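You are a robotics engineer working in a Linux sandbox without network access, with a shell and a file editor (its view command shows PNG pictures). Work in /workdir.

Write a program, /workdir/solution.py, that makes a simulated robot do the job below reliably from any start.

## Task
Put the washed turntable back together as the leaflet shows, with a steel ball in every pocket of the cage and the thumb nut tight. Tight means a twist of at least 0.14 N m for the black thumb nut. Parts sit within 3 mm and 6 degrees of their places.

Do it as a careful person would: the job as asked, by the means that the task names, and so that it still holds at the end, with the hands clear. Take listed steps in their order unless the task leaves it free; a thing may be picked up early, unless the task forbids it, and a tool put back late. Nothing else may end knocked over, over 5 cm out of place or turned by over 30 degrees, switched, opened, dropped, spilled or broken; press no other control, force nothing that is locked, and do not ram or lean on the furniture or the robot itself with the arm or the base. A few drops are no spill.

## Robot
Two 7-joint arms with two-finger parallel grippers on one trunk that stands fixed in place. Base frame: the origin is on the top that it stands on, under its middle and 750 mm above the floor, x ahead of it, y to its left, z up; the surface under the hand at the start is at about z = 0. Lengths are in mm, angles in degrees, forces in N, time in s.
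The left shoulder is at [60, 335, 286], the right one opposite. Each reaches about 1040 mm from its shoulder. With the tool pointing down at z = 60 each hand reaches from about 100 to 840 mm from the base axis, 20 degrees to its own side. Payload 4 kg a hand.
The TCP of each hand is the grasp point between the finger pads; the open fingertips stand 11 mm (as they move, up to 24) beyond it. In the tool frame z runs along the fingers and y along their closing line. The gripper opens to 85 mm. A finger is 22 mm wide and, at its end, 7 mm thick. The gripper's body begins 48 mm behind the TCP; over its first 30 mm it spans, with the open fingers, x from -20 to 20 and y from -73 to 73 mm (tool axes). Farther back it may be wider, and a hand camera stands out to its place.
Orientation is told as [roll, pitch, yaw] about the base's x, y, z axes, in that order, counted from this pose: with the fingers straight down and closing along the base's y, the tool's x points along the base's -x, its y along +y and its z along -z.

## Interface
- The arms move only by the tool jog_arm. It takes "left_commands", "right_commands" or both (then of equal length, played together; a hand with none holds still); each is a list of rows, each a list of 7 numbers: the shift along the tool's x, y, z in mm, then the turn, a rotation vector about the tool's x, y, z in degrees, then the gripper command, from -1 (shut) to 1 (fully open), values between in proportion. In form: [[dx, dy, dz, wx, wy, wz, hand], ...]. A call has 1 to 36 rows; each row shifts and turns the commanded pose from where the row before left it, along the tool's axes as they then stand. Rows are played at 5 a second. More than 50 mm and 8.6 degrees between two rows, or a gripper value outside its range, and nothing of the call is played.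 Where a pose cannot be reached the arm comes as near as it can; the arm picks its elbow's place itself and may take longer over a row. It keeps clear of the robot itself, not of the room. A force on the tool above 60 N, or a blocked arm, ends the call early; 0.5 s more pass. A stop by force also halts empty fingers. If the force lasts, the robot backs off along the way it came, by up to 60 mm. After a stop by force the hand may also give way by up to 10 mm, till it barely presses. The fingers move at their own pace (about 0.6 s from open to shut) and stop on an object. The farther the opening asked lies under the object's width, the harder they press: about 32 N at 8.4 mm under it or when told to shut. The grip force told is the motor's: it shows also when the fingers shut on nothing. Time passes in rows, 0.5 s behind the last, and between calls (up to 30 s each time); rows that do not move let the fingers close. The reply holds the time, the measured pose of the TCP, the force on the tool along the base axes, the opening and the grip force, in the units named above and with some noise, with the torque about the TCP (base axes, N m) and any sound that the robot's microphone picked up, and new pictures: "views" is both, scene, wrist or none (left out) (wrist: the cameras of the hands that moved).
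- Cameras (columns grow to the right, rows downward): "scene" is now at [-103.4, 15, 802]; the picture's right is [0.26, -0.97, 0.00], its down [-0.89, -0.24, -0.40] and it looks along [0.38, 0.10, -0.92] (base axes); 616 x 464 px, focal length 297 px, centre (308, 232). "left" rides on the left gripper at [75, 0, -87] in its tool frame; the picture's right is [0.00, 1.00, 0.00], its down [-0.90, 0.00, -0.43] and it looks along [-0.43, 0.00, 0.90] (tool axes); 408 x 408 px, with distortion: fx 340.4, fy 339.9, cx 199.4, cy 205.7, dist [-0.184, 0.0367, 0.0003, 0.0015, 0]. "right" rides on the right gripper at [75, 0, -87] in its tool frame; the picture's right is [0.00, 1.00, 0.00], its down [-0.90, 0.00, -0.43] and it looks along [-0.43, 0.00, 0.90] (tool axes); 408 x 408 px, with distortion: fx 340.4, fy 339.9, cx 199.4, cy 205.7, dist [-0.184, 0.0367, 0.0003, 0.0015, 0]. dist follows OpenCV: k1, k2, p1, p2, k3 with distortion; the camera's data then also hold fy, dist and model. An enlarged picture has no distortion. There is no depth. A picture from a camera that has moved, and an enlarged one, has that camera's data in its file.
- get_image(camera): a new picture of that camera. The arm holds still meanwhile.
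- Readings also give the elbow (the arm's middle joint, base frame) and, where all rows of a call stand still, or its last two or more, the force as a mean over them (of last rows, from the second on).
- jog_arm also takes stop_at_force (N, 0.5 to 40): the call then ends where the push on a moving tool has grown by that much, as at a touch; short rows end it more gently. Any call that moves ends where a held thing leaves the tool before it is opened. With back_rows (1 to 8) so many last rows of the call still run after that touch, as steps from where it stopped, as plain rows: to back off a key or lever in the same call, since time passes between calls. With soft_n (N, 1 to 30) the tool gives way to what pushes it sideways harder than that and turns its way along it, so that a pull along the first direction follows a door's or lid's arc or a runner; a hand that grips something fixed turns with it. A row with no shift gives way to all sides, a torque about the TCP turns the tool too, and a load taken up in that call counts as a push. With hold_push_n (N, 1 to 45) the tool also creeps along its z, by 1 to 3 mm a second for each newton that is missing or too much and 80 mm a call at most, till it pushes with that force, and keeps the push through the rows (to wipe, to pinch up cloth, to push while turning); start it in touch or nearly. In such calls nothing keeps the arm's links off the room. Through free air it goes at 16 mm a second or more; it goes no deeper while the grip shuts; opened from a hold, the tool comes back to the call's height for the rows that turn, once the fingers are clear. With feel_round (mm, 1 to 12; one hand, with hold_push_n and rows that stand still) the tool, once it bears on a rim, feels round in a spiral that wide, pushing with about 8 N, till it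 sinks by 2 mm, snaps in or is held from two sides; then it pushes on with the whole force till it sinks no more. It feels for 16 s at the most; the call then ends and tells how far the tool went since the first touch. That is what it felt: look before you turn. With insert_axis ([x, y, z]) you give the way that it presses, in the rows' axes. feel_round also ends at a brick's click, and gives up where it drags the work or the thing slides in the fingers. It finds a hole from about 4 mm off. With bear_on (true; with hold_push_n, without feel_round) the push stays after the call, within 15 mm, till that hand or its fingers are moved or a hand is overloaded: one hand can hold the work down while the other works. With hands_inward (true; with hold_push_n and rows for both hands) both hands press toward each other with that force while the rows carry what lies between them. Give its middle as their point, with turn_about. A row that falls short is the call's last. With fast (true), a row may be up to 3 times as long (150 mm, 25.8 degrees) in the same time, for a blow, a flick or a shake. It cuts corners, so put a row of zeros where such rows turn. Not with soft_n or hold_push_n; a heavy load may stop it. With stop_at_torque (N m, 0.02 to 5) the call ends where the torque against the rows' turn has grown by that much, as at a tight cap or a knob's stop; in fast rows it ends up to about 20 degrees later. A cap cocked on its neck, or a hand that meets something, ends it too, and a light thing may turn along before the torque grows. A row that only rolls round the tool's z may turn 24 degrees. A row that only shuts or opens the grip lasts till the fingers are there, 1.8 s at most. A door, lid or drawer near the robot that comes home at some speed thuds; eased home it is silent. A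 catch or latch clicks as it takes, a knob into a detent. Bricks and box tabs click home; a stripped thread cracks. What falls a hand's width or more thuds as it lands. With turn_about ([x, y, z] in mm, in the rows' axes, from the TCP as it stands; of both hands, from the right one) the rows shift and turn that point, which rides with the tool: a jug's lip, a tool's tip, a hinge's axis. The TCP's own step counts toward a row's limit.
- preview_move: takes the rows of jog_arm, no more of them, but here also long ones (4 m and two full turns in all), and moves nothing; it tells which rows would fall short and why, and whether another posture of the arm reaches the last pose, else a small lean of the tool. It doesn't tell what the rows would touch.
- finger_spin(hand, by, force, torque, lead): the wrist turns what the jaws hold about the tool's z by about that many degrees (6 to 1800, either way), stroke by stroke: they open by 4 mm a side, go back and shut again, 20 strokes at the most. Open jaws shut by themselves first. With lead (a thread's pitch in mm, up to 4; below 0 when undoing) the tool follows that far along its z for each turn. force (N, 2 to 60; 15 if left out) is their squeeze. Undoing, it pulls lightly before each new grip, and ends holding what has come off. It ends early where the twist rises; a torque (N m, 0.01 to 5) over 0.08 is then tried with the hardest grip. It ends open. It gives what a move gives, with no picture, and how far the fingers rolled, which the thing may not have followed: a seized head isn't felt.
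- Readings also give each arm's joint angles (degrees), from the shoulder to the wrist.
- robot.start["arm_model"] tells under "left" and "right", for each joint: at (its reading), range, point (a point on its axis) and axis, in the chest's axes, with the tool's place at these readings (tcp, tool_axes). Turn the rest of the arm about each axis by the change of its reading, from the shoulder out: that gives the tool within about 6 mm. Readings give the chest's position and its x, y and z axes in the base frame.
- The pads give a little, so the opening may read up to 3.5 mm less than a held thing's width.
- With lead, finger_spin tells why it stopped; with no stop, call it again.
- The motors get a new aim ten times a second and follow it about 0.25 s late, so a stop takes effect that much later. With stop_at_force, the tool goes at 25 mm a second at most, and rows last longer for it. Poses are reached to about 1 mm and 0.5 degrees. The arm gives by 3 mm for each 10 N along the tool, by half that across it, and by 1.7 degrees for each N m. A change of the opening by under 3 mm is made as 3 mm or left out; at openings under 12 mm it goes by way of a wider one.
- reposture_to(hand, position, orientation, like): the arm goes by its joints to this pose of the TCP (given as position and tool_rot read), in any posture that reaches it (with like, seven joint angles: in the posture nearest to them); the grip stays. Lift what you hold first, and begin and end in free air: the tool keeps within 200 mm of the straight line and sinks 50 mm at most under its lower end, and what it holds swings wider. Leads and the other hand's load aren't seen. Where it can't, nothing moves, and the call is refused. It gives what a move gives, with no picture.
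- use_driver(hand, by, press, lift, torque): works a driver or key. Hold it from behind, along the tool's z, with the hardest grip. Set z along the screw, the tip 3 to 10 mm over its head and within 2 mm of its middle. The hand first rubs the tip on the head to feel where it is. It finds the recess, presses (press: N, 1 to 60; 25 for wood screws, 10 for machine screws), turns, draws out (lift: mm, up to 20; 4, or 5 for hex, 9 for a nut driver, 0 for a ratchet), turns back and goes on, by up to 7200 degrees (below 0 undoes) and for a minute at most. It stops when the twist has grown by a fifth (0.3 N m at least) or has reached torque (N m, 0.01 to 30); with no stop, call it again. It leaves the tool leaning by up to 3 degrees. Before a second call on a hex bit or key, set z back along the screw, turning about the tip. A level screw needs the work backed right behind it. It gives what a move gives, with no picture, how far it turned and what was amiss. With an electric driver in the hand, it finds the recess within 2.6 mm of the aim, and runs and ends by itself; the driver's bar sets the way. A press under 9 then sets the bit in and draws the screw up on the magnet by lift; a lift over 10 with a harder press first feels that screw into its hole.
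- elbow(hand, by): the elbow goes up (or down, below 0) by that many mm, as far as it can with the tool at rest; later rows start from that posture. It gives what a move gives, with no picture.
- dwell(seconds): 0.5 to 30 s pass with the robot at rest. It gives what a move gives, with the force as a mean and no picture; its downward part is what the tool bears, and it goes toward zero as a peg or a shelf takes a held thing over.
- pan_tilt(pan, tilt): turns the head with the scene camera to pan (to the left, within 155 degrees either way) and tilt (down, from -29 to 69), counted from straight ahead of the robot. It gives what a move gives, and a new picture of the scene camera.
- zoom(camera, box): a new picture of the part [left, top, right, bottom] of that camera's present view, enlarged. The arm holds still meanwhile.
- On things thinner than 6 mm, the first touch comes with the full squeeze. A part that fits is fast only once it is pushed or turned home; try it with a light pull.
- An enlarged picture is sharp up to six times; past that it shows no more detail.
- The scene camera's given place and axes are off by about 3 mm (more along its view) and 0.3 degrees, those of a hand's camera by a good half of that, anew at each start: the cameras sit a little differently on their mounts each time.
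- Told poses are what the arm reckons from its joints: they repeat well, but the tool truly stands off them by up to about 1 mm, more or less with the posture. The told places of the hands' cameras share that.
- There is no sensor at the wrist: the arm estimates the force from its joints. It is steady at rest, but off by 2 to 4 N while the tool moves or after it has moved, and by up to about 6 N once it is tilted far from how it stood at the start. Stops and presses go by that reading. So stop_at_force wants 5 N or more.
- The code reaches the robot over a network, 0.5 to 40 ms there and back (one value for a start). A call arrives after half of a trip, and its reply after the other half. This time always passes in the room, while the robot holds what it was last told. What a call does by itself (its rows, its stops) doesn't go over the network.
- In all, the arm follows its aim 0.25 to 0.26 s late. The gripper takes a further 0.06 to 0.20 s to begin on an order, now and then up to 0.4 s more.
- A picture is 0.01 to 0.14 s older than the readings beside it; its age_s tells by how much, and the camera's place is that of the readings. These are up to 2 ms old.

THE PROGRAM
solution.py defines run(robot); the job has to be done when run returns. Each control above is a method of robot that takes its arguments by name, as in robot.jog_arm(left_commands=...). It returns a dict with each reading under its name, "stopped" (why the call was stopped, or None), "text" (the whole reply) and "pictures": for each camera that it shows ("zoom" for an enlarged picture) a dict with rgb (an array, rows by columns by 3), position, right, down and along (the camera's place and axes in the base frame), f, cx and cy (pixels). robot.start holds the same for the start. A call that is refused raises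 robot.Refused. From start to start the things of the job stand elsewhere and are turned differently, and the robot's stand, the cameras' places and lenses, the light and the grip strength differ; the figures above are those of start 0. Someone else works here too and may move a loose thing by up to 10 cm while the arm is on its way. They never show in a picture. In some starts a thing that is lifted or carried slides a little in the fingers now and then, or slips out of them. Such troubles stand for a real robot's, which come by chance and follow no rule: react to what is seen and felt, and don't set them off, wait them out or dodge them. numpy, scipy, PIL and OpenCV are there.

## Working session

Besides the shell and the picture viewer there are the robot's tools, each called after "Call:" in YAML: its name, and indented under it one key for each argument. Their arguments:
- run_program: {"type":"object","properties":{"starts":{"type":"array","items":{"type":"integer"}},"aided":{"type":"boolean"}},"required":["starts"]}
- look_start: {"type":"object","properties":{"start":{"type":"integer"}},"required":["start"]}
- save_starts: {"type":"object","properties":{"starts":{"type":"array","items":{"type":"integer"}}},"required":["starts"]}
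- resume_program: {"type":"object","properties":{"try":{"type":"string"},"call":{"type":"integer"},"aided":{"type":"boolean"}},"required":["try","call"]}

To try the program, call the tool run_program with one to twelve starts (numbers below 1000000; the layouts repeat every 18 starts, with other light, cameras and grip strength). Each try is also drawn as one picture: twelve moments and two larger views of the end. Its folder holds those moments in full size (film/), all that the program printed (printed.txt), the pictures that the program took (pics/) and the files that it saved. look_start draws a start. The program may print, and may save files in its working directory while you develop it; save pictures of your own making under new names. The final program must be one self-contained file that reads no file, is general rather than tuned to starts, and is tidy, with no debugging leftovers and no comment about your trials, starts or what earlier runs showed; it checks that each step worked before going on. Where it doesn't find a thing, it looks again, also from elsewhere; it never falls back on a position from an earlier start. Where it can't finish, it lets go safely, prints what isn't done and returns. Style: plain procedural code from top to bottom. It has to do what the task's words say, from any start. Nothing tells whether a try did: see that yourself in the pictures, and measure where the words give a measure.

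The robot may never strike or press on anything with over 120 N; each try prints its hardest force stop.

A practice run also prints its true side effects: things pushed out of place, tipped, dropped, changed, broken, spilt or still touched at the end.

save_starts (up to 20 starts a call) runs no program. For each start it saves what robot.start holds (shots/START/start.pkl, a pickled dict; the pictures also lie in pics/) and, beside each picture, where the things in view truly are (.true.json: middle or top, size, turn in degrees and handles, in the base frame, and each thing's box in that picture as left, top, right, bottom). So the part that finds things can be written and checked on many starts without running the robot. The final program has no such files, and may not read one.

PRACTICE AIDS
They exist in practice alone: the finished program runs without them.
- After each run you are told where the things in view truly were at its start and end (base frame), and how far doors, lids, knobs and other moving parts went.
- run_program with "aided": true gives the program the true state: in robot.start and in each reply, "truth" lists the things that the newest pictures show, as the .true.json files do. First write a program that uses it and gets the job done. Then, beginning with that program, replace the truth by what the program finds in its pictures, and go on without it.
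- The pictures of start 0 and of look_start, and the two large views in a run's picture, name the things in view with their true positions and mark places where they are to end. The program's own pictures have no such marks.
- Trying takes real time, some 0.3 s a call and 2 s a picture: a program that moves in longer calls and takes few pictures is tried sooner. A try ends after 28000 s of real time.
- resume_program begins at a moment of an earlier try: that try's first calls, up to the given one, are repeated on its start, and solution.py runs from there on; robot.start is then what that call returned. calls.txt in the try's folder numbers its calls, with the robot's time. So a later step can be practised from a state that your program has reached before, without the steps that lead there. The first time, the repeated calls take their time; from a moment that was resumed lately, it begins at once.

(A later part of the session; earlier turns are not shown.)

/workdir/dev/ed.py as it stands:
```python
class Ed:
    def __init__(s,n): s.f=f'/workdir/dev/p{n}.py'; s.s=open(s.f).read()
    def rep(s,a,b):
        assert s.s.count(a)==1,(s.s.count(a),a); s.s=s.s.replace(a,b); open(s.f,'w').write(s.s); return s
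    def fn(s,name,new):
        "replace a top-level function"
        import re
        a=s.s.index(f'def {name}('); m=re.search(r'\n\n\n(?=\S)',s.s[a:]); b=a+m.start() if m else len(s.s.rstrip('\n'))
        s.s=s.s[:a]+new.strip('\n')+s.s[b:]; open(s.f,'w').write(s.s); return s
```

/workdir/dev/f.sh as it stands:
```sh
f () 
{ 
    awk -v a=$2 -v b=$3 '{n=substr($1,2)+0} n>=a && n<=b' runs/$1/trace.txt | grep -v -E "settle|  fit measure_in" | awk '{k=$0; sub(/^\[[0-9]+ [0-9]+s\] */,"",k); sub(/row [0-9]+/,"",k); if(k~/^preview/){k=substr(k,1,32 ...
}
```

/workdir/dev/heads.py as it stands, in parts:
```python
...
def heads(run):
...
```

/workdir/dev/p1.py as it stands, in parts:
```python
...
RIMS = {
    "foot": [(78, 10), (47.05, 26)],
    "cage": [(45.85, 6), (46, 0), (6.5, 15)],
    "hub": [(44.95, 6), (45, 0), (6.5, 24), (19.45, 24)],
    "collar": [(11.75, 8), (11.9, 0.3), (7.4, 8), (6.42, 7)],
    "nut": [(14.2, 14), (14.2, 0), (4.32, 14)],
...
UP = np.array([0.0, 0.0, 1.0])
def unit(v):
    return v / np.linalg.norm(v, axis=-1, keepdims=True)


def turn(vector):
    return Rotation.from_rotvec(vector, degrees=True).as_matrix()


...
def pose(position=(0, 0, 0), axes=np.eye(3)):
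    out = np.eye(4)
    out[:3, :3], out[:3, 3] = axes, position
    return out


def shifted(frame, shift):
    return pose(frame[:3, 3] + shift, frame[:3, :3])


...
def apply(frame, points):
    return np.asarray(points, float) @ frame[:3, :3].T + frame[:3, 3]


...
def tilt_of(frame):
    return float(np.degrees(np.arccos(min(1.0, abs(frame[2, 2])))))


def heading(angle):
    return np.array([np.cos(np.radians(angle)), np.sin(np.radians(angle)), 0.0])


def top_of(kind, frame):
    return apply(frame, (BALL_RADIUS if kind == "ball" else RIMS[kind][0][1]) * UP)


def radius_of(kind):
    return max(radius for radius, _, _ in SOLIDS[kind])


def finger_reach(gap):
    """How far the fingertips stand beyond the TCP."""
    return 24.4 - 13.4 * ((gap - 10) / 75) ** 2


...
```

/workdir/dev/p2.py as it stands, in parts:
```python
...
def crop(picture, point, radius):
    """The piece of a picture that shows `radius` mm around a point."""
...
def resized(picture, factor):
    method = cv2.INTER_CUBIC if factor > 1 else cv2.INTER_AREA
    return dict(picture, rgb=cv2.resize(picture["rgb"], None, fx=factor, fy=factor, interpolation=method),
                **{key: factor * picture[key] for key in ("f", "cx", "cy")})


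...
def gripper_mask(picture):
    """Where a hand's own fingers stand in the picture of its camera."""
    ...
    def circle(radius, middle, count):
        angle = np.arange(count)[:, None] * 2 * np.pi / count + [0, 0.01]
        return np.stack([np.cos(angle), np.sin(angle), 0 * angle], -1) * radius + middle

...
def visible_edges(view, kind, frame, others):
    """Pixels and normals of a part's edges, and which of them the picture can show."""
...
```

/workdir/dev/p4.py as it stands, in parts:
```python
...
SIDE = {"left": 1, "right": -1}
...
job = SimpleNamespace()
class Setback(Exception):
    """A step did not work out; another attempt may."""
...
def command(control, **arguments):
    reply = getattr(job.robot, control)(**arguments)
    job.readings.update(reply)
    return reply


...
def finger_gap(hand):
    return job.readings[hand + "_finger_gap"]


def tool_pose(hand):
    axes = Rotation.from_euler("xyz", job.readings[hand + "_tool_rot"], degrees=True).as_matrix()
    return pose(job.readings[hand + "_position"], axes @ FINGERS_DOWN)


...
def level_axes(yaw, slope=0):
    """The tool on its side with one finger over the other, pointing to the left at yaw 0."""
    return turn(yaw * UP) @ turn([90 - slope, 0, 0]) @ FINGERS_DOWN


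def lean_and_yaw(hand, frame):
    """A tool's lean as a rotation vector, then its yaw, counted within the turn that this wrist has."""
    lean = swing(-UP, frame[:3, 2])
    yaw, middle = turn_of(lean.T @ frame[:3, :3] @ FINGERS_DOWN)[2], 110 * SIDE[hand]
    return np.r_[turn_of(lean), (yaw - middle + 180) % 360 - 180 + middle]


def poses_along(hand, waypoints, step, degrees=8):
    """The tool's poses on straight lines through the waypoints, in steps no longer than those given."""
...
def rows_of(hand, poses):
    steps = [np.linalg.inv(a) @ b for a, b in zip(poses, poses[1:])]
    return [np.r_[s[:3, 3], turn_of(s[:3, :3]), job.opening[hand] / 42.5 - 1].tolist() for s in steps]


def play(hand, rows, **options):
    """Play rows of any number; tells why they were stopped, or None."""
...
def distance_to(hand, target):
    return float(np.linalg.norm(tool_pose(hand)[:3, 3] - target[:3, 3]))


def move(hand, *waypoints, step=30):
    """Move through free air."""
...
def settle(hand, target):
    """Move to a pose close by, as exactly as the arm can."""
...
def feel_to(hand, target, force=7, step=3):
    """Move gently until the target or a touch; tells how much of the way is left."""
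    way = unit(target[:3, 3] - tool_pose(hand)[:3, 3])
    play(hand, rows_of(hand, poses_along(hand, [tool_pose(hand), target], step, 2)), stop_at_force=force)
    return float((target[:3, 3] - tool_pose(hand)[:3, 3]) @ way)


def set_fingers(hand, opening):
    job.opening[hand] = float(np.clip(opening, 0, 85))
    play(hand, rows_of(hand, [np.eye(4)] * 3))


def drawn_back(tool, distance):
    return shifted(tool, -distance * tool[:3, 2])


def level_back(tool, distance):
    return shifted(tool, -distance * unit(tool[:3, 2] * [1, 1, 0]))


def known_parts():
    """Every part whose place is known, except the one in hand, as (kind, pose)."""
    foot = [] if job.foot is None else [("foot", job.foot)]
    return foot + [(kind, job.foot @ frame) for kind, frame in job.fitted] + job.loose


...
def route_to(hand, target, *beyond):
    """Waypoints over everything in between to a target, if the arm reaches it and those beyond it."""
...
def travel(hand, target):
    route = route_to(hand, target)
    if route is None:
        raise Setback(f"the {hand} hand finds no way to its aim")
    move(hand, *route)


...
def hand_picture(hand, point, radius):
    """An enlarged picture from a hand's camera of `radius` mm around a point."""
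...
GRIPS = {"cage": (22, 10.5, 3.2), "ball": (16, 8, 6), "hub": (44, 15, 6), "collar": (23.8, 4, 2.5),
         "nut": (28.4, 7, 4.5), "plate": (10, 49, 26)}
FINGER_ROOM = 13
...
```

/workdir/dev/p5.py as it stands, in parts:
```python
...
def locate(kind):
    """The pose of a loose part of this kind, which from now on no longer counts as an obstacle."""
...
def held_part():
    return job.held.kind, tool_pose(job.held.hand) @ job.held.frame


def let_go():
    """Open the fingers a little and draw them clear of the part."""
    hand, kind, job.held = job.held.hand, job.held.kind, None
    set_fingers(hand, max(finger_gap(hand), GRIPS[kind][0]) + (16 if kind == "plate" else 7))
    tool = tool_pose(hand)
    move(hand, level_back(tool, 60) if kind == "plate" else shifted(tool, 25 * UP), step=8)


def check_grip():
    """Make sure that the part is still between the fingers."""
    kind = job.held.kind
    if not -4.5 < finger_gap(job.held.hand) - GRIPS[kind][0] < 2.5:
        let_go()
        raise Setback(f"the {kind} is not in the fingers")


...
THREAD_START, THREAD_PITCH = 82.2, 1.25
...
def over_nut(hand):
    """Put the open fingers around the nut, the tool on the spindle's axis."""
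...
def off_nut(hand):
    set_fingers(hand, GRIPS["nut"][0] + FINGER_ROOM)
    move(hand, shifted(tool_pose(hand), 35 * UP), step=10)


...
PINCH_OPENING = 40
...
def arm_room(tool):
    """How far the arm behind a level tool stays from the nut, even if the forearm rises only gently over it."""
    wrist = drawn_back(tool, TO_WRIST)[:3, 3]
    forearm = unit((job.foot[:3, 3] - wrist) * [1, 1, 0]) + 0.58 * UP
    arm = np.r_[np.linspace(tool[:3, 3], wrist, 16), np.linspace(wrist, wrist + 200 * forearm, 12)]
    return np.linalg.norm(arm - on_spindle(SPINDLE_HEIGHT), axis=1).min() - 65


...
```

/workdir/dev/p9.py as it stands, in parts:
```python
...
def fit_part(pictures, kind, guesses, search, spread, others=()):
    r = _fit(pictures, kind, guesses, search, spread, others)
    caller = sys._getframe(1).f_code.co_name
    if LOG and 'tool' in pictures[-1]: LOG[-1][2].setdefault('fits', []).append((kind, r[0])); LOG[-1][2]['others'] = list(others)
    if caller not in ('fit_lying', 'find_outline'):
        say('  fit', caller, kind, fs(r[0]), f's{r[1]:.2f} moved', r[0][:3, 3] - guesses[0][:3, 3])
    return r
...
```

```bash
cd /workdir && . dev/f.sh; f 022_start17 462 617 240 | grep -v -E "survey|inspect|fit_foot|height_on"; echo; grep -h -A3 "closed" runs/022_start*/trace.txt | grep -E -A2 "closed (1[0-9]\.[0-9]) " | grep -B1 -A1 -E "check_grip|fell short" | cut -c1-200 | head -40
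```

```text
[462 591s] tighten CHECKPOINT 462 tighten()
[468 601s] choose right [304.6 452.5  57.8] [ 64.3 -30.    0.  -25. ]
[471 608s]   fit pick_plate plate [333.4 507.4   9.7] t0.3 s0.99 moved [ 3.2  0.1 -0.3]
[472 613s] feel_to left 0.3 err [ 0.9 -0.9  0.3] right [285.5, 401.8, 57.8] [71.1, -0.3, -25.3] F[-0.4, -4.0, 0.3] T[-0.12, 0.28, 0.16] gap 41.0/0.1 J[58, 72, -31, 96, -14, -61, 124]
[477 620s] feel_to left 0.7 err [-0.3 -0.7  0.2] right [307.5, 451.9, 57.7] [71.6, 0.0, -24.8] F[0.4, -4.1, -0.1] T[-0.05, 0.26, 0.3] gap 41.0/0.1 J[59, 74, -30, 84, -14, -52, 126]
[478 621s]   closed 15.6 40.6 [0.2, -0.9, 7.5]
[479 624s] move SETBACK the right arm fell short of its aim
[479 624s] pick_plate SETBACK the right arm fell short of its aim
[479 624s] check_grip right [309.2, 456.9, 144.2] [87.0, 0.0, -24.7] F[0.3, -5.0, -2.8] T[-0.27, 0.18, 0.46] gap 10.1/42.7 J[59, 73, -31, 87, -4, -67, 121]
[482 626s]     jog_arm STOP stopped in row 10 (right hand): FORCE []
[482 628s] feel_to left 26.4 err [ 0.3 -0.5 26.4] right [308.1, 452.1, 83.9] [71.6, -0.1, -25.2] F[0.3, -2.6, -1.5] T[-0.25, 0.27, 0.13] gap 10.1/42.8 J[59, 71, -31, 86, -17, -51, 128]
[484 632s] put_back ok
[508 651s] choose right [283.6 404.5  57.8] [ 64.3 -30.    0.  -25. ]
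[511 658s]   fit pick_plate plate [311.6 459.4   9.7] t0.4 s0.99 moved [ 2.4  0.2 -0.3]
[512 663s] feel_to left 1.7 err [ 1.  -0.7  1.7] right [263.8, 354.1, 59.2] [70.9, -0.1, -25.0] F[0.2, -2.9, 1.4] T[-0.45, 0.35, 0.22] gap 40.6/0.0 J[56, 72, -34, 106, -13, -70, 125]
[516 668s] feel_to left 0.4 err [-0.3 -0.3  0.2] right [285.7, 404.3, 57.7] [70.8, 0.0, -25.1] F[-0.3, -2.1, 0.0] T[-0.29, 0.14, 0.03] gap 40.6/0.1 J[56, 73, -34, 95, -14, -61, 128]
[517 670s]   closed 16.4 40.8 [0.4, -1.0, 9.0]
[518 673s] move SETBACK the right arm fell short of its aim
[518 673s] pick_plate SETBACK the right arm fell short of its aim
[518 673s] check_grip right [287.9, 409.0, 144.7] [87.1, 0.1, -25.0] F[0.9, -3.9, -4.4] T[-0.35, 0.29, 0.37] gap 10.1/42.3 J[56, 72, -34, 98, -4, -76, 123]
[521 675s]     jog_arm STOP stopped in row 9 (right hand): FORCE []
[521 677s] feel_to left 26.1 err [ 0.3  0.7 26.1] right [286.3, 405.3, 83.6] [71.7, 0.2, -25.1] F[-0.8, -2.7, -1.6] T[-0.26, 0.1, 0.13] gap 10.1/43.3 J[56, 70, -34, 97, -15, -60, 127]
[523 680s] put_back ok
[547 700s] choose right [267.7 361.6  57.8] [ 64.3 -30.    0.  -25. ]
[550 707s]   fit pick_plate plate [296.6 416.7   9.9] t0.1 s0.99 moved [ 3.4  0.3 -0.1]
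[551 712s] feel_to left 1.4 err [-0.6  0.2  1.4] right [247.3, 312.3, 59.1] [71.1, -0.3, -25.0] F[0.6, -2.7, 0.5] T[-0.37, 0.22, 0.21] gap 40.6/0.0 J[52, 75, -41, 114, -11, -80, 130]
[556 719s] feel_to left -0.4 err [ 0.5  0.2 -0.5] right [271.6, 362.1, 57.2] [70.8, 0.1, -25.0] F[-1.3, -4.3, -0.4] T[-0.08, 0.12, -0.02] gap 40.6/0.0 J[52, 75, -40, 104, -12, -70, 132]
[557 720s]   closed 17.2 40.6 [0.9, -1.2, 8.3]
[558 724s] move SETBACK the right arm fell short of its aim
[558 724s] pick_plate SETBACK the right arm fell short of its aim
[558 724s] check_grip right [273.6, 366.3, 145.7] [87.3, -0.2, -24.8] F[-1.4, -4.9, -3.6] T[-0.47, 0.21, 0.15] gap 10.1/42.5 J[52, 74, -40, 107, -1, -84, 128]
[561 725s]     jog_arm STOP stopped in row 11 (right hand): FORCE []
[561 728s] feel_to left 26.2 err [ 0.5  0.1 26.2] right [271.6, 362.0, 83.9] [71.6, 0.3, -25.0] F[0.2, -1.8, -1.3] T[-0.06, 0.1, -0.05] gap 10.1/42.5 J[51, 72, -41, 106, -13, -69, 132]
[563 731s] put_back ok
[587 751s]    preview row 18: joint 1, 4 at its end (1 is at the shoulder); short by 4.0 mm and 0
[588 751s] choose right [246.3 316.1  57.8] [ 64.3 -30.    0.  -25. ]
[589 751s]    preview row 18: joint 1, 4 at its end (1 is at the shoulder); short by 4.0 mm and 0
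[592 760s]   fit pick_plate plate [274.6 371.    9.7] t0.1 s0.99 moved [ 2.8  0.  -0.3]
[593 765s] feel_to left 0.3 err [ 0.7 -1.1  0.3] right [226.5, 265.2, 57.8] [71.0, 0.1, -24.8] F[0.6, -2.6, 1.2] T[-0.35, 0.29, 0.37] gap 40.6/0.1 J[88, 64, 7, 124, -16, -77, 81]
[597 770s] feel_to left -0.5 err [-0.1  0.5 -0.6] right [249.0, 316.7, 56.9] [71.0, 0.1, -25.4] F[0.9, -3.7, 0.0] T[-0.27, 0.18, 0.14] gap 40.6/0.1 J[87, 64, 8, 115, -16, -67, 83]
[598 772s]   closed 17.9 40.5 [1.5, -1.4, 8.9]
[599 775s] check_grip right [250.3, 320.1, 146.6] [87.3, 0.0, -25.0] F[-1.2, -4.4, -4.2] T[-0.34, 0.21, 0.09] gap 10.1/42.8 J[88, 63, 10, 117, -18, -85, 82]
[599 775s] pick_plate CHECKPOINT 599 pick_plate()
[600 775s] choose right [399.1 139.6 107. ] [88.6 15.6  0.  10. ]
[604 783s] check_grip right [400.5, 140.4, 161.8] [89.9, 0.2, 10.3] F[-0.2, -6.6, -4.6] T[-0.27, 0.28, -0.11] gap 10.1/42.1 J[36, 65, 19, 107, 70, -104, 76]
[605 783s]   fit put_plate_on plate [389.4 198.7 112.2] t1.3 s0.93 moved [-1.   3.9 -0.5]
[606 784s] check_grip right [399.3, 135.1, 155.1] [90.1, -1.2, 9.8] F[0.8, -5.7, -3.1] T[-0.67, 0.21, 0.27] gap 10.1/42.5 J[34, 66, 18, 108, 70, -103, 79]
[607 784s]   fit put_plate_on plate [389.7 194.1 105.4] t0.3 s0.93 moved [-0.1  0.2 -0.3]
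[610 790s] feel_to left 1.0 err [0.5 0.4 1. ] right [399.8, 135.4, 107.4] [90.2, -1.1, 10.1] F[1.5, -6.0, -1.4] T[-0.76, 0.11, 0.14] gap 10.1/42.6 J[30, 72, 11, 104, 73, -99, 84]

[535 674s]   closed 18.3 26.5 [-2.9, 4.9, 7.2]
[536 678s] check_grip right [387.7, 398.5, 145.5] [87.5, 0.3, -0.2] F[-1.6, 4.0, -5.4] T[0.11, 0.15, -0.51] gap 9.9/29.9 J[76, 76, 42, 86, -158, 84, -135]
[536 678s] pick_plate CHECKPOINT 536 pick_plate()
--
[527 644s]   closed 17.6 39.0 [-1.3, 2.9, 9.8]
[528 647s] move SETBACK the right arm fell short of its aim
[528 647s] pick_plate SETBACK the right arm fell short of its aim
--
[586 694s]   closed 18.0 39.1 [-2.2, 5.1, 10.4]
[587 698s] check_grip right [380.9, 403.6, 145.7] [87.4, 0.2, 14.7] F[0.0, 3.2, -3.4] T[-0.37, 0.18, 0.08] gap 10.0/41.7 J[68, 79, 43, 72, -145, 90, -142]
[587 698s] pick_plate CHECKPOINT 587 pick_plate()
--
[512 614s]   closed 19.2 17.8 [-0.8, -1.7, 5.1]
[513 618s] check_grip right [400.8, 439.3, 148.6] [87.8, 0.1, 15.2] F[-2.3, -3.0, -5.0] T[0.29, -0.06, -0.19] gap 10.0/21.0 J[66, 82, 44, 59, -146, 85, -147]
[513 618s] pick_plate CHECKPOINT 513 pick_plate()
--
[501 654s]   closed 16.5 32.9 [1.4, 1.3, 7.2]
[502 658s] move SETBACK the right arm fell short of its aim
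[502 658s] pick_plate SETBACK the right arm fell short of its aim
--
[537 705s]   closed 17.5 32.0 [2.5, 2.0, 8.2]
[538 709s] move SETBACK the right arm fell short of its aim
[538 709s] pick_plate SETBACK the right arm fell short of its aim
--
[573 759s]   closed 17.5 31.8 [1.5, -0.5, 7.9]
[574 762s] check_grip right [341.7, 381.0, 145.6] [87.4, 0.0, -34.9] F[0.6, -0.9, -4.4] T[0.04, 0.2, 0.17] gap 9.9/34.5 J[87, 66, 15, 99, -26, -67, 84]
[574 762s] pick_plate CHECKPOINT 574 pick_plate()
--
[359 352s] LOST nut right [539.6, -150.4, 26.4] [0.2, 0.0, -14.6] F[2.0, 0.4, 0.1] T[0.04, 0.15, -0.15] gap 19.2/0.1 J[-5, 56, -45, 91, 47, 52, 108]
[362 354s] check_grip SETBACK the nut is not in the fingers
--
[635 747s]   closed 17.6 26.8 [-0.3, 1.6, 8.4]
[636 751s] check_grip right [368.6, 461.7, 147.3] [88.0, 0.2, 14.9] F[0.0, 2.2, -2.2] T[-0.45, -0.57, 0.14] gap 10.0/29.7 J[69, 82, 42, 61, -147, 82, -145]
[636 751s] pick_plate CHECKPOINT 636 pick_plate()
--
[484 637s]   closed 17.6 20.0 [2.1, -1.3, 11.2]
[485 641s] move SETBACK the right arm fell short of its aim
[485 641s] pick_plate SETBACK the right arm fell short of its aim
--
[521 687s]   closed 18.4 19.7 [1.4, 1.0, 9.8]
```

```bash
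cd /workdir && . dev/f.sh; f 022_start10 278 330 220; echo ....; f 022_start14 345 385 220; grep -h twist_of runs/022_start*/trace.txt
```

```text
[278 261s]   fit measure_cage cage [297.   87.5  36.7] t0.2 s0.89 moved [-0.6 -0.   0.7]
[278 261s] inspect 7 fitted CHECKPOINT 278 inspect
[281 266s] choose left [ 110.2 -130.5   40.6] [ 0.  0.  0. 45.]
[282 266s] choose left [ 152.7 -172.9  150.6] [ 0.  0.  0. 45.]
[288 275s] look_closely hub [ 108.  -129.4    5.5] t7.6 moved [-2.3  1.1  0.5]
[289 275s] choose left [ 104.  -129.2   35.8] [-0.4 -7.6  0.  45. ]
[292 281s] feel_to left -0.3 err [ 0.9  0.  -0.2] left [104.9, -129.2, 35.6] [-5.3, -5.2, 45.3] F[0.1, 0.0, 0.0] T[-0.09, 0.08, 0.08] gap 57.1/0.1 J[-76, -44, -152, 103, -20, 37, 67]
[293 283s]   closed 43.5 29.5 [0.0, -0.2, 0.0]
[294 283s]     jog_arm STOP stopped in row 3 (left hand): the held thing left the tool; the commanded pose is now the measured one []
[294 284s] move SETBACK the left arm was stopped: stopped in row 3 (left hand): the held thing left the tool; the commanded pose is now the measured one
[294 284s] pick SETBACK the left arm was stopped: stopped in row 3 (left hand): the held thing left the tool; the commanded pose is now the measured one
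[294 284s] LOST hub left [104.3, -129.3, 53.6] [-5.3, -5.2, 45.3] F[0.3, -1.2, -1.9] T[0.06, 0.0, -0.04] gap 33.1/0.0 J[-75, -42, -151, 102, -19, 40, 66]
[297 287s] check_grip SETBACK the hub is not in the fingers
[297 287s] put_back SETBACK the hub is not in the fingers
[299 289s]     reposture_to STOP  []
[312 297s] survey foot [297.6  87.5  10. ] plate[387.3 456.3  10. ] t0.0 hub[ 111.3 -131.     4.7] t8.1 nut[158.1  33.1   2.6] t16.0 collar[388.5 -65.1  10. ] t0.0 CHECKPOINT 312 survey
[313 297s] choose left [297.6  87.5 160. ] [ 0.  0.  0. 60.]
[316 307s]   fit fit_foot foot [296.3  87.9   9.9] t0.0 s0.98 moved [-1.2  0.4 -0.1]
[317 307s]   fit height_on_spindle hub [296.4  87.7  53.3] t0.2 s0.21 moved [ 0.1 -0.2  1.3]
[317 307s] inspect 7 fitted CHECKPOINT 317 inspect
[318 307s] choose left [ 111.3 -131.    40.6] [ 0.  0.  0. 15.]
[319 307s] choose left [ 126.8 -189.   150.6] [ 0.  0.  0. 15.]
[325 313s] look_closely hub [ 109.2 -129.9    5.1] t7.6 moved [-2.1  1.1  0.4]
[326 313s] choose left [ 105.1 -129.7   35.4] [-0.4 -7.6  0.  15. ]
[330 319s] feel_to left -0.1 err [-0.   0.5 -0.1] left [105.1, -129.2, 35.3] [-2.4, -6.9, 15.0] F[0.6, -0.4, 0.9] T[-0.03, 0.14, 0.08] gap 57.1/0.1 J[64, 49, -39, 103, 52, 48, 33]
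....
[345 336s] choose right [ 487.1 -180.5  146.1] [  0.   0.   0. -60.]
[351 342s] look_closely nut [ 539.9 -150.1    0. ] t0.0 moved [ 0.8  0.4 -0. ]
[352 342s] choose right [ 539.9 -150.1   26.1] [  0.   0.   0. -15.]
[358 350s] feel_to left -0.2 err [-0.7 -0.1 -0.2] right [539.2, -150.2, 25.9] [0.2, 0.0, -14.6] F[1.6, 0.4, 0.2] T[0.1, 0.17, -0.08] gap 41.2/0.1 J[-5, 56, -44, 91, 47, 52, 108]
[359 352s]   closed 19.2 0.1 [2.0, 0.4, 0.1]
[359 352s] LOST nut right [539.6, -150.4, 26.4] [0.2, 0.0, -14.6] F[2.0, 0.4, 0.1] T[0.04, 0.15, -0.15] gap 19.2/0.1 J[-5, 56, -45, 91, 47, 52, 108]
[362 354s] check_grip SETBACK the nut is not in the fingers
[362 354s] pick SETBACK the nut is not in the fingers
[377 360s] survey foot [356.  144.5  10. ] plate[352.6 518.4  10. ] t0.0 nut[ 590.5 -222.7    0. ] t0.0 CHECKPOINT 377 survey
[378 360s] choose left [356.  144.5 160. ] [ 0.  0.  0. 60.]
[381 367s]   fit fit_foot foot [356.1 144.4   9.9] t0.0 s0.96 moved [ 0.  -0.2 -0.1]
[382 367s]   fit height_on_spindle nut [356.1 144.1  84.3] t0.2 s0.20 moved [ 0.1 -0.3 -0.3]
[382 367s] inspect 9 fitted CHECKPOINT 382 inspect
[385 372s] choose right [ 590.5 -222.7   36.1] [  0.   0.   0. -45.]
[502 627s] twist_of_roll 0.11 [0.07, 0.11, 0.11, 0.11, 0.08, 0.13, 0.11, 0.11, 0.1]
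[512 638s] twist_of_roll 0.33 [0.25, 0.27, 0.3, 0.39, 0.41, 0.35, 0.33, 0.27, 0.22]
[478 600s] twist_of_roll -0.04 [-0.11, -0.01, -0.03, 0.0, 0.02, -0.16, -0.04, -0.07, -0.01]
[488 612s] twist_of_roll 0.44 [0.28, 0.23, 0.38, 0.53, 0.6, 0.5, 0.41, 0.4, 0.22]
[456 570s] twist_of_roll 0.05 [0.23, 0.21, 0.27, 0.32, 0.08, 0.04, 0.03, -0.1, -0.06]
[466 582s] twist_of_roll 0.30 [0.25, 0.29, 0.23, 0.31, 0.3, 0.33, 0.3, 0.31, 0.26]
[475 612s] twist_of_roll 0.13 [0.16, 0.08, 0.21, 0.27, 0.24, 0.15, 0.16, 0.01, -0.03]
[485 623s] twist_of_roll 0.41 [0.15, 0.24, 0.37, 0.5, 0.37, 0.36, 0.38, 0.44, 0.42]
[526 637s] twist_of_roll 0.28 [0.26, 0.31, 0.28, 0.27, 0.27, 0.23, 0.29, 0.3, 0.33]
[536 648s] twist_of_roll 0.43 [0.55, 0.59, 0.6, 0.6, 0.46, 0.46, 0.33, 0.37, 0.38]
[587 702s] twist_of_roll 0.02 [0.0, 0.0, 0.05, -0.02, -0.02, -0.01, 0.01, 0.03, 0.11]
[597 714s] twist_of_roll 0.25 [0.32, 0.27, 0.31, 0.27, 0.21, 0.18, 0.25, 0.28, 0.29]
[456 593s] twist_of_roll -0.17 [-0.15, -0.09, -0.14, -0.22, -0.23, -0.13, -0.12, -0.12, -0.2]
[466 604s] twist_of_roll 0.09 [-0.1, -0.11, 0.08, -0.07, 0.09, 0.04, 0.23, 0.26, -0.01]
[450 577s] twist_of_roll 0.05 [0.12, 0.17, 0.21, 0.16, -0.04, 0.15, -0.03, 0.04, -0.01]
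[460 589s] twist_of_roll 0.55 [0.29, 0.31, 0.31, 0.44, 0.6, 0.56, 0.52, 0.59, 0.56]
[543 659s] twist_of_roll -0.08 [-0.07, -0.07, 0.03, -0.04, -0.07, -0.06, -0.14, -0.08, -0.11]
[553 670s] twist_of_roll 0.18 [0.11, 0.08, 0.13, 0.24, 0.13, 0.12, 0.17, 0.2, 0.23]
```

```bash
cd /workdir && for d in runs/019_start5 runs/021_start* runs/022_start*; do echo "$d $(grep -E 'closed' $d/trace.txt | tail -1 | cut -d']' -f2- | cut -c1-30) | $(grep -E 'put_plate_on plate' $d/trace.txt | head -1 | cut -d']' -f3-| cut -c1-60) | $(grep -E 'check_grip' $d/trace.txt | tail -1 | sed 's/.*F\[/F[/' | cut -c1-70)"; done; grep -B6 -A3 "left the tool\|not in the fingers" runs/019_start5/trace.txt | cut -c1-200 | head -30
```

```text
runs/019_start5  |  | [448 623s] check_grip SETBACK the plate is not in the fingers
runs/021_start1  |  t1.4 s0.91 moved [ 0.2  4.4 -1.2] | F[-1.3, -0.4, -4.5] T[-0.09, -0.03, -0.12] gap 9.9/26.7 J[15, 65, 2, 1
runs/021_start2  |  t1.4 s0.90 moved [-4.9  5.8 -1. ] | F[2.3, -6.0, -11.1] T[0.66, -0.16, 0.2] gap 10.0/31.4 J[16, 65, 1, 108
runs/021_start3  |  t1.7 s0.90 moved [-1.7  3.5 -0.9] | F[-0.6, -2.2, -2.4] T[-0.25, -0.05, -0.07] gap 10.0/26.7 J[-8, 71, -30
runs/021_start4  |  t1.1 s0.92 moved [-2.7  8.   0.2] | F[0.7, -2.2, -4.7] T[0.16, -0.28, -0.08] gap 10.0/39.9 J[-18, 78, -43,
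runs/021_start5  |  t1.4 s0.92 moved [ 2.1  6.1 -0.9] | F[1.7, 0.9, -1.8] T[-0.89, 0.21, 0.04] gap 9.9/27.2 J[14, 65, 0, 117, 
runs/021_start6  |  t1.4 s0.92 moved [-1.3  3.6 -1.1] | F[-2.4, -2.6, -5.1] T[0.4, 0.12, -0.26] gap 10.1/36.6 J[16, 64, 2, 116
runs/021_start7  |  t1.8 s0.91 moved [-0.7  4.3 -0.8] | F[-1.0, -0.4, -3.8] T[-0.12, -0.44, -0.08] gap 9.9/25.5 J[17, 65, 3, 1
runs/021_start8  |  t1.5 s0.92 moved [-1.5  6.4 -0.4] | F[4.3, 0.0, 1.0] T[-0.88, 0.11, 0.4] gap 9.9/41.8 J[-2, 65, 0, 119, 10
runs/022_start10    closed 18.3 26.5 [-2.9, 4.9 |  t1.4 s0.91 moved [-0.6  4.3 -0.9] | F[-3.9, 3.8, -3.9] T[-0.15, 0.2, -0.8] gap 9.9/29.8 J[16, 66, 8, 129, 
runs/022_start11    closed 18.0 39.1 [-2.2, 5.1 |  t1.6 s0.94 moved [-0.3  4.1  0.2] | F[-3.6, 3.4, -2.6] T[-0.44, 0.18, -0.29] gap 10.0/42.0 J[25, 65, 11, 1
runs/022_start12    closed 19.2 17.8 [-0.8, -1. |  t1.4 s0.92 moved [-0.7  3.8 -1.3] | F[-1.7, -3.9, -6.2] T[0.46, 0.03, 0.01] gap 10.0/20.5 J[27, 66, 11, 11
runs/022_start13    closed 17.5 31.8 [1.5, -0.5 |  t1.0 s0.95 moved [-3.   4.5  0.2] | F[1.4, 0.0, -5.3] T[0.31, 0.16, 0.43] gap 9.9/34.5 J[25, 65, 11, 117, 
runs/022_start14    closed 17.6 26.8 [-0.3, 1.6 |  t1.3 s0.93 moved [-0.9  2.9  0.1] | F[0.3, 2.6, -1.8] T[-0.45, -0.41, 0.07] gap 10.0/29.6 J[24, 65, 10, 11
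runs/022_start16    closed 18.4 19.7 [1.4, 1.0, |  t1.2 s0.94 moved [ 0.2  2.3 -0.7] | F[0.8, -1.6, 1.0] T[-0.7, -0.05, 0.24] gap 10.0/22.7 J[25, 65, 2, 110,
runs/022_start17    closed 17.9 40.5 [1.5, -1.4 |  t1.3 s0.93 moved [-1.   3.9 -0.5] | F[0.8, -5.7, -3.1] T[-0.67, 0.21, 0.27] gap 10.1/42.5 J[34, 66, 18, 10
runs/022_start9    closed 18.7 18.5 [0.6, 2.9, |  | [587 708s] check_grip SETBACK the plate is not in the fingers
[436 604s]   fit pick_plate plate [453.2 494.7   9.6] t0.2 s0.99 moved [-0.8  0.  -0.4]
[437 609s] feel_to left 0.8 err [0.5 0.1 0.8] right [397.3, 373.7, 61.0] [74.3, 0.2, -25.2] F[0.3, 0.7, 0.6] T[-0.42, -0.02, -0.01] gap 36.5/0.0 J[86, 73, 34, 96, 1, -57, 56]
[441 612s] settle err [-0.3  0.5 -0.2]
[442 616s] feel_to left 0.5 err [-0.3 -0.4 -0.6] right [419.7, 423.1, 59.6] [73.9, -0.1, -25.2] F[1.7, -1.1, 1.2] T[-0.67, 0.13, 0.11] gap 36.5/0.1 J[83, 75, 34, 84, 2, -48, 55]
[444 619s] pick_plate CHECKPOINT 444 pick_plate()
[445 619s] choose right [367.7  68.3 107. ] [88.6 15.6  0.  10. ]
[447 619s]     jog_arm STOP stopped in row 9 (right hand): the held thing left the tool; the commanded pose is now the measured one []
[447 622s] move SETBACK the right arm was stopped: stopped in row 9 (right hand): the held thing left the tool; the commanded pose is now the measured one
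[447 622s] next_step SETBACK the right arm was stopped: stopped in row 9 (right hand): the held thing left the tool; the commanded pose is now the measured one
[448 623s] check_grip SETBACK the plate is not in the fingers
[463 630s] survey foot [354.8 144.4  10. ] plate[447.3 400.7  10. ] t0.0 CHECKPOINT 463 survey
[464 630s] choose right [402.2 336.4  60.6] [ 60.6 -42.4   0.  -35. ]
[465 630s]    preview row 22: the arm would meet the robot's body; short by 18.0 mm and 2.0 degre
```

```bash
cd /workdir && cat dev/t_log.py; ls runs/022_start9 runs/022_start9/film; ls runs/022_start9/pics | tail -5; python3 dev/t_log.py 400 3 022_start9:576 022_start9:585 022_start9:602 022_start9:605 022_start10:295 022_start14:360
```

```text
# t_log.py size cols run:call...   draws the last logged fit of those calls ('<' after a call: the picture before it)
import sys,pickle,re; sys.path.insert(0,'dev')
from t_fit import *
def logged(run,n,back=0):
    L=pickle.load(open('runs/'+run+'/log.pkl','rb')); i=max(i for i,l in enumerate(L) if l[0]<=n)-back
    n,who,p,parts,held=L[i]; return n,who,dict(p,rgb=cv2.imdecode(p['rgb'],1)),parts,held
if __name__=='__main__':
    size,cols=int(sys.argv[1]),int(sys.argv[2]); ims=[]
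    for a in sys.argv[3:]:
        run,n=a.split(':'); n,who,p,parts,held=logged(run,int(n.strip('-')),n.count('-')); im=cv2.resize(p['rgb'][:,:,::-1],(size,size),interpolation=cv2.INTER_AREA)
        if who!='look_closely' or p['rgb'].shape[0]==408:
          for k,f in p.get('fits',[])[-1:]: im=draw(p,k,f,p.get('others',()),size=size)
        cv2.putText(im,f'{run[4:]} {n} {who}',(2,12),0,.4,(255,0,255),1); ims.append(im)
    cv2.imwrite('tmp/m.png',grid(ims,cols))
runs/022_start9:
calls.txt
film
film.png
log.pkl
pics
printed.txt
solution.py
states.pkl
trace.txt

runs/022_start9/film:
00_0s.png
01_37s.png
02_58s.png
03_90s.png
04_117s.png
05_179s.png
06_227s.png
07_316s.png
08_391s.png
09_637s.png
10_715s.png
11_783s.png
766_zoom.png
770_zoom.json
770_zoom.png
774_zoom.json
774_zoom.png
```

View /workdir/tmp/m.png

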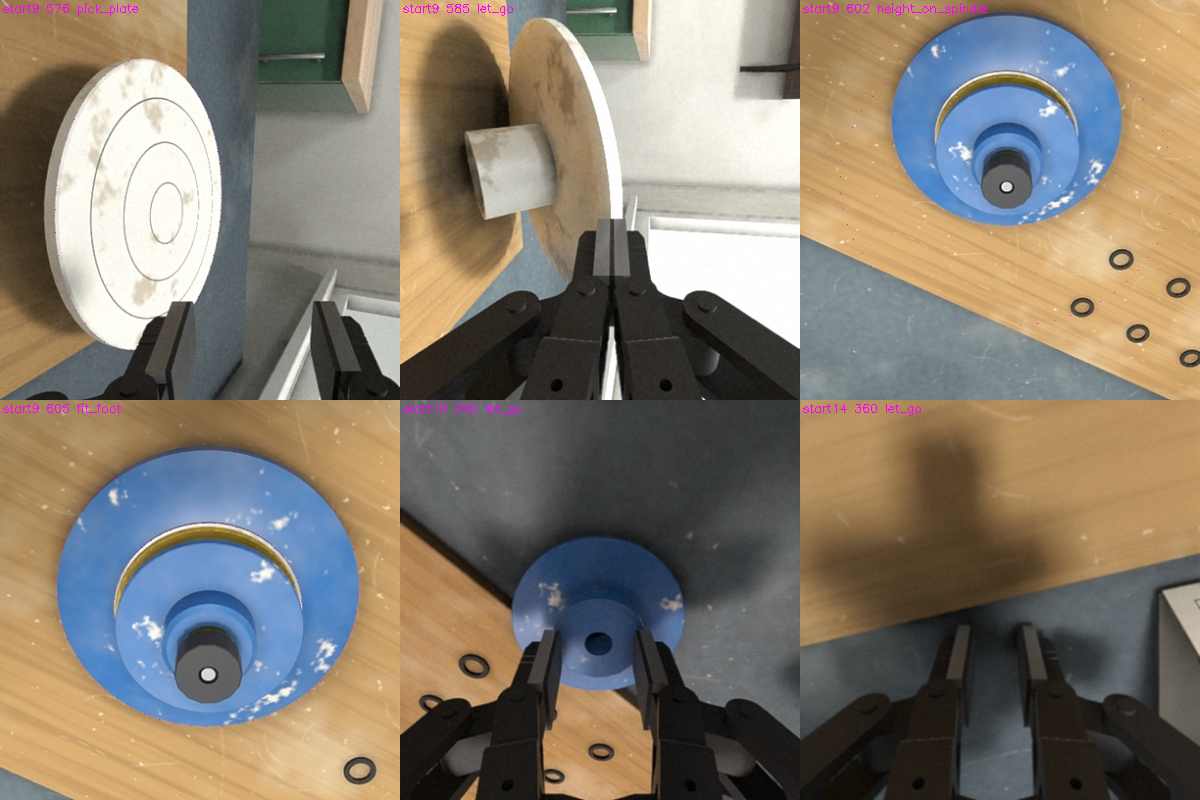

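```bash
cd /workdir && cat dev/heads.py; cat dev/t_fit.py | head -30; python3 - <<'E'
import sys; sys.path.insert(0,'dev')
from ed import Ed
e=Ed(4)
e.rep("if distance_to(hand, waypoints[-1]) > 12:","if distance_to(hand, waypoints[-1]) > 20:")
e.rep('''def level_back(tool, distance):
    return shifted(tool, -distance * unit(tool[:3, 2] * [1, 1, 0]))


''','')
e.rep('''def choose(options, gaps, parts, run_up=lambda tool: tool):
    """Of (cost, hand, tool pose) options, the cheapest with room to spare that is in reach after its run-up."""''',
'''def choose(options, gaps, parts, way=lambda tool: [tool]):
    """Of (cost, hand, tool pose) options, the cheapest with room to spare whose whole way is in reach."""''')
e.rep("if route_to(hand, run_up(tool), tool):","if route_to(hand, *way(tool)):")
e.rep('''    return choose(options, (GRIPS[kind][0], GRIPS[kind][0] + FINGER_ROOM), near, lambda tool: drawn_back(tool, 45))''',
'''    gaps = GRIPS[kind][0], GRIPS[kind][0] + FINGER_ROOM
    return choose(options, gaps, near, lambda tool: [drawn_back(tool, 45), tool])''')
e=Ed(5)
e.rep('''    places = enumerate(((60, 110), (-60, 110), (0, 110), (0, 70)))
    options = [(3 * i, hand, shifted(grasp, aside * grasp[:3, 1] + rise * UP)) for i, (aside, rise) in places]
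''','''    places = product((0, 30, -30, -60), (60, -60, 30, -30, 0), (110, 80, 55))
    options = [((abs(x) + 60 - abs(y) + 110 - rise) / 6, hand, shifted(grasp, grasp[:3, :2] @ [x, y] + rise * UP))
               for x, y, rise in places]
''')
e.rep('''    set_fingers(hand, max(finger_gap(hand), GRIPS[kind][0]) + (16 if kind == "plate" else 7))
    tool = tool_pose(hand)
    move(hand, level_back(tool, 60) if kind == "plate" else shifted(tool, 25 * UP), step=8)
''','''    set_fingers(hand, PINCH_OPENING if kind == "plate" else max(finger_gap(hand), GRIPS[kind][0]) + 7)
    tool = tool_pose(hand)
    move(hand, drawn_back(tool, 65) if kind == "plate" else shifted(tool, 25 * UP), step=8)
''')
e.rep('''    feel_to(hand, place if route else shifted(tool_pose(hand), -held_part()[1][2, 3] * UP))
    let_go()
''','''    feel_to(hand, place if route else shifted(tool_pose(hand), -held_part()[1][2, 3] * UP))
    if route and job.held.kind == "plate":  # it lands on its socket's far edge, and sinks level as the grip opens
        set_fingers(hand, PINCH_OPENING)
        feel_to(hand, place)
    let_go()
''')
e.rep("lambda tool: drawn_back(tool, 72))[1]","lambda tool: [drawn_back(tool, 72), tool])[1]")
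e.rep("lambda tool: shifted(tool, 54 * UP))[1][:3, :3]","lambda tool: [shifted(tool, 54 * UP), tool])[1][:3, :3]")
e.rep('''def run_nut_down(hand):''','''def spin_nut(hand, **how):
    """Turn the nut in strokes, leave it, and unwind the wrist; tells why the strokes were stopped, or None."""
    over_nut(hand)
    before = job.readings[hand + "_joint angles"][6]
    stopped = command("finger_spin", hand=hand, **how)["stopped"]
    off_nut(hand)
    wound = (job.readings[hand + "_joint angles"][6] - before) * SIDE[hand]
    play(hand, rows_of(hand, [pose(axes=turn(-roll * UP)) for roll in np.linspace(0, wound, 15)]))
    return stopped


def run_nut_down(hand):''')
e.rep('''        over_nut(hand)
        stopped = command("finger_spin", hand=hand, by=1200, lead=THREAD_PITCH, torque=0.2, force=15)["stopped"]
        off_nut(hand)
''','''        stopped = spin_nut(hand, by=1200, lead=THREAD_PITCH, torque=0.2, force=15)
''')
e.rep('''            over_nut(hand)
            command("finger_spin", hand=hand, by=-270, lead=-THREAD_PITCH, force=30)
            off_nut(hand)
''','''            spin_nut(hand, by=-270, lead=-THREAD_PITCH, force=30)
''')
e.rep('''PINCH_OPENING = 40


''','')
Ed(4).rep("FINGER_ROOM = 13","FINGER_ROOM, PINCH_OPENING = 13, 40")
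e=Ed(5)
e.fn('pinch_of','''
def pinch(yaw, slope):
    """The tool's pose, in the plate's own frame, with one finger over the rim and one under it."""
    _, height, depth = GRIPS["plate"]
    axes, middle = level_axes(yaw, slope), height * UP - (radius_of("plate") - depth) * heading(yaw + 90)
    return pose(middle - (finger_reach(PINCH_OPENING) - depth) * axes[:, 2], axes)


def lifted_level(tool):
    yaw = np.degrees(np.arctan2(tool[1, 2], tool[0, 2])) - 90
    return pose([*tool[:2, 3], max(160, tool[2, 3] + 55)], level_axes(yaw))
''')
e.fn('pick_plate','''
def pick_plate():
    """Pinch the plate's rim with the right hand, sloping just enough to clear the board, and lift it level."""
    def way(tool):
        yaw = lean_and_yaw("right", np.linalg.inv(frame) @ tool)[3]
        lookout = frame @ shifted(drawn_back(pinch(yaw, 19), 63), 90 * UP)
        return [lookout, drawn_back(tool, 65), tool, lifted_level(tool)]

    frame, options = locate("plate"), []
    for yaw, slope in product(range(-180, 66, 5), (0, 8, 16, 19, 22, 28)):
        tool = frame @ pinch(yaw, slope)
        room = min(arm_room(step) for step in way(tool))
        if room > 12:
            options.append((2 * slope + abs(yaw + 25) / 5 + max(0, 30 - room), "right", tool))
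    hand, grasp = choose(options, [PINCH_OPENING], known_parts(), way)
    job.opening[hand] = PINCH_OPENING
    travel(hand, way(grasp)[0])
    picture = hand_picture(hand, top_of("plate", frame), 115)
    rise, tilt = (8, 4) if tilt_of(frame) > 1 else (1, 0.3)
    seen, support = fit_part([picture], "plate", [frame], 12, (10, 10, rise, tilt, tilt, 0.01), known_parts())
    if support < 0.6:
        raise Setback("the plate is not where it was")
    grasp = seen @ np.linalg.inv(frame) @ grasp
    if feel_to(hand, drawn_back(grasp, 65), step=5) > 4:
        raise Setback("the hand met something beside the plate")
    settle(hand, drawn_back(grasp, 56))
    if feel_to(hand, grasp) > 8:
        move(hand, drawn_back(grasp, 65), step=8)
        raise Setback("the fingers met something on their way to the plate")
    set_fingers(hand, 0)
    job.held = SimpleNamespace(hand=hand, kind="plate", frame=np.linalg.inv(pinch(0, 0)), taken_at=grasp)
    if finger_gap(hand) < 6:
        check_grip()
    move(hand, *poses_along(hand, [tool_pose(hand), lifted_level(grasp)], 6, 2)[1:])
    check_grip()
    return hand
''')
E
grep -n "level_back" dev/p*.py; python3 dev/build.py final
```

```text
# rebuild the pieced head pictures of a run from its pics folder
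import json,glob,os,cv2,numpy as np
def load(f):
    j=json.load(open(f[:-4]+'.json')); return dict({k:(np.array(v,float) if isinstance(v,list) else v) for k,v in j.items()},rgb=cv2.imread(f)[:,:,::-1].copy())
def heads(run):
    fs=sorted(glob.glob(run+'/pics/*.png'),key=lambda f:int(os.path.basename(f).split('_')[0]))
    for i,f in enumerate(fs):
        if f.endswith('_scene.png') and i+1<len(fs) and fs[i+1].endswith('_zoom.png'):
            w=load(f); large=cv2.resize(w['rgb'],None,fx=4,fy=4,interpolation=cv2.INTER_CUBIC); H,W=w['rgb'].shape[:2]
            for g in fs[i+1:]:
                z=load(g)
                if z['rgb'].shape!=w['rgb'].shape: break
                l,t=int(round(4*w['cx']-z['cx'])),int(round(4*w['cy']-z['cy']))
                c=large[t:t+H,l:l+W]; c[:]=np.clip(z['rgb']*np.median((c+1.)/(z['rgb']+1.),axis=(0,1)),0,255)
            yield f,dict(w,rgb=large,f=4*w['f'],cx=4*w['cx'],cy=4*w['cy'])
import pickle,sys,time
exec(open('dev/p1.py').read()+open('dev/p2.py').read())
def draw(p,kind,frame,others=(),size=200):
    im=p['rgb'][:,:,::-1].copy()
    px,n,sh=visible_edges(dict(p,mask=gripper_mask(p)),kind,frame,others)
    s=size/im.shape[0]; im=cv2.resize(im,None,fx=s,fy=s,interpolation=cv2.INTER_AREA)
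    for u in px[sh][::2]: im[int((u[1]+.5)*s),int((u[0]+.5)*s)]=(255,0,255)
    return im
def grid(ims,n):
    ims=list(ims)
    while len(ims)%n: ims.append(0*ims[0])
    return np.vstack([np.hstack(ims[i:i+n]) for i in range(0,len(ims),n)])
if __name__=='__main__':
    D=[pickle.load(open(f'data/s{i}.pkl','rb')) for i in range(18)]
    for kind in sys.argv[1:]:
        ims=[];out=[];t0=time.time()
        for i,d in enumerate(D):
            for t,h,q,z,ps in d['looks']:
                if not t['name'].endswith(kind) or np.hypot(*(ps[0]-t['centre'])[:2])>20: continue
                c=np.array(t['centre']); top=c+[1.5,-1.5,(8 if kind=='ball' else RIMS[kind][0][1])-t['size'][2]/2]
                for t2,h2,q2,z2,ps2 in d['looks']:
                    k2=t2['name'].split()[-1]
                    if h2==h and k2 in('foot','hub','cage') and np.hypot(*(ps2[0]-t2['centre'])[:2])<20:
                        f,_=fit_part([z2],k2,[pose([*t2['centre'][:2],10],turn(a*UP)) for a in range(0,60,10)],7,(20,20,20,10,10,20))
                        z=dict(z,position=z['position']-[0,0,apply(f,[0,0,t2['size'][2]/2])[2]-t2['centre'][2]]); break
                f,s=fit_lying([z],kind,top,7)
                e=apply(f,[0,0,t['size'][2]/2])-c
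                out.append(f"{i}:{s:.2f}"+(f" e{np.round(e,1).tolist()} t{tilt_of(f):.0f}/{t['tilt']}" if abs(e[2])>1 or (kind!='ball' and abs(tilt_of(f)-t['tilt'])>1.5) else ''))
                ims.append(draw(z,kind,f))
        print(kind,round((time.time()-t0)/len(out),2),'s:',' '.join(out))
built 1426 lines; long: []
```

```bash
cd /workdir && python3 - <<'E'
import sys; sys.path.insert(0,'dev')
from ed import Ed
Ed(5).rep('''    if finger_gap(hand) < 6:
        check_grip()
''','''    if finger_gap(hand) < 6:
        let_go()
        raise Setback("the plate is not in the fingers")
''')
E
cat > dev/t_tip.py <<'E'
import sys,time,pickle; sys.path.insert(0,'dev')
from heads import *
exec(''.join(open(f'dev/p{i}.py').read() for i in (1,2,3)))
np.set_printoptions(precision=1,suppress=True)
def overlay(p,f,kind='plate',size=300,rad=130):
    c=crop(p,top_of(kind,f),rad); im=c['rgb'][:,:,::-1].copy()
    px,n,sh=visible_edges(dict(c,mask=gripper_mask(c)),kind,f,[])
    for u in px[sh]: cv2.circle(im,(int(u[0]+.5),int(u[1]+.5)),1,(255,0,255),-1)
    return cv2.resize(im,(size,size))
if __name__=='__main__':
    hs=list(heads('runs/022_start9')); f,p=hs[-1]; print(f)
    ims=[]
    for rims in ([(90,53.2)],[(90,53.2),(90,44)],[(90,53.2),(90,44),(28,0)]):
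        RIMS['plate']=rims; t0=time.time()
        guesses=[pose([420,421,10+28*np.sin(np.radians(t))],turn(t*heading(a))) for t,a in product((12,24,35),range(0,360,15))]
        fr,s=fit_part([resized(p,1/6)],'plate',guesses,130,(30,30,15,10,10,.01)); print(fr[:3,3],tilt_of(fr),s,time.time()-t0)
        fr,s=fit_part([resized(p,1/2)],'plate',[fr],8,(30,30,15,10,10,.01)); print(fr[:3,3],tilt_of(fr),s,time.time()-t0)
        fr,s=fit_part([p],'plate',[fr],3,(30,30,15,10,10,.01)); print(fr[:3,3],tilt_of(fr),s,apply(fr,[0,0,27]),fr[:3,2]*100)
        ims.append(overlay(p,fr,size=400))
    cv2.imwrite('tmp/m.png',np.hstack(ims))
E
python3 dev/t_tip.py
```

```text
runs/022_start9/pics/650_scene.png
[413.5 437.7  18. ] 35.46822629673775 0.9383439038449708 0.3607299327850342
[409.1 434.2  23.5] 35.51869772998454 0.9715661703793254 0.5920336246490479
[406.4 431.3  27.9] 35.78513931032248 0.9758763982277512 [403.7 446.9  49.8] [-10.2  57.6  81.1]
[411.8 439.4  20.7] 37.92469973708574 0.9325908406092113 0.5332918167114258
[415.1 442.2  16.6] 37.8678830091053 0.8321477788531809 0.7271738052368164
[415.  442.3  16.6] 37.838393684758415 0.7823358615510555 [413.  458.7  38. ] [-7.4 60.9 79. ]
[416.  442.6  16.2] 37.64763208902637 0.8832141473361547 0.5577113628387451
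[414.4 441.3  17.8] 37.97967180848391 0.8558125054230415 0.7363793849945068
[410.9 437.5  22.3] 37.07053977354146 0.7508428388947566 [408.8 453.7  43.8] [-7.7 59.8 79.8]
```

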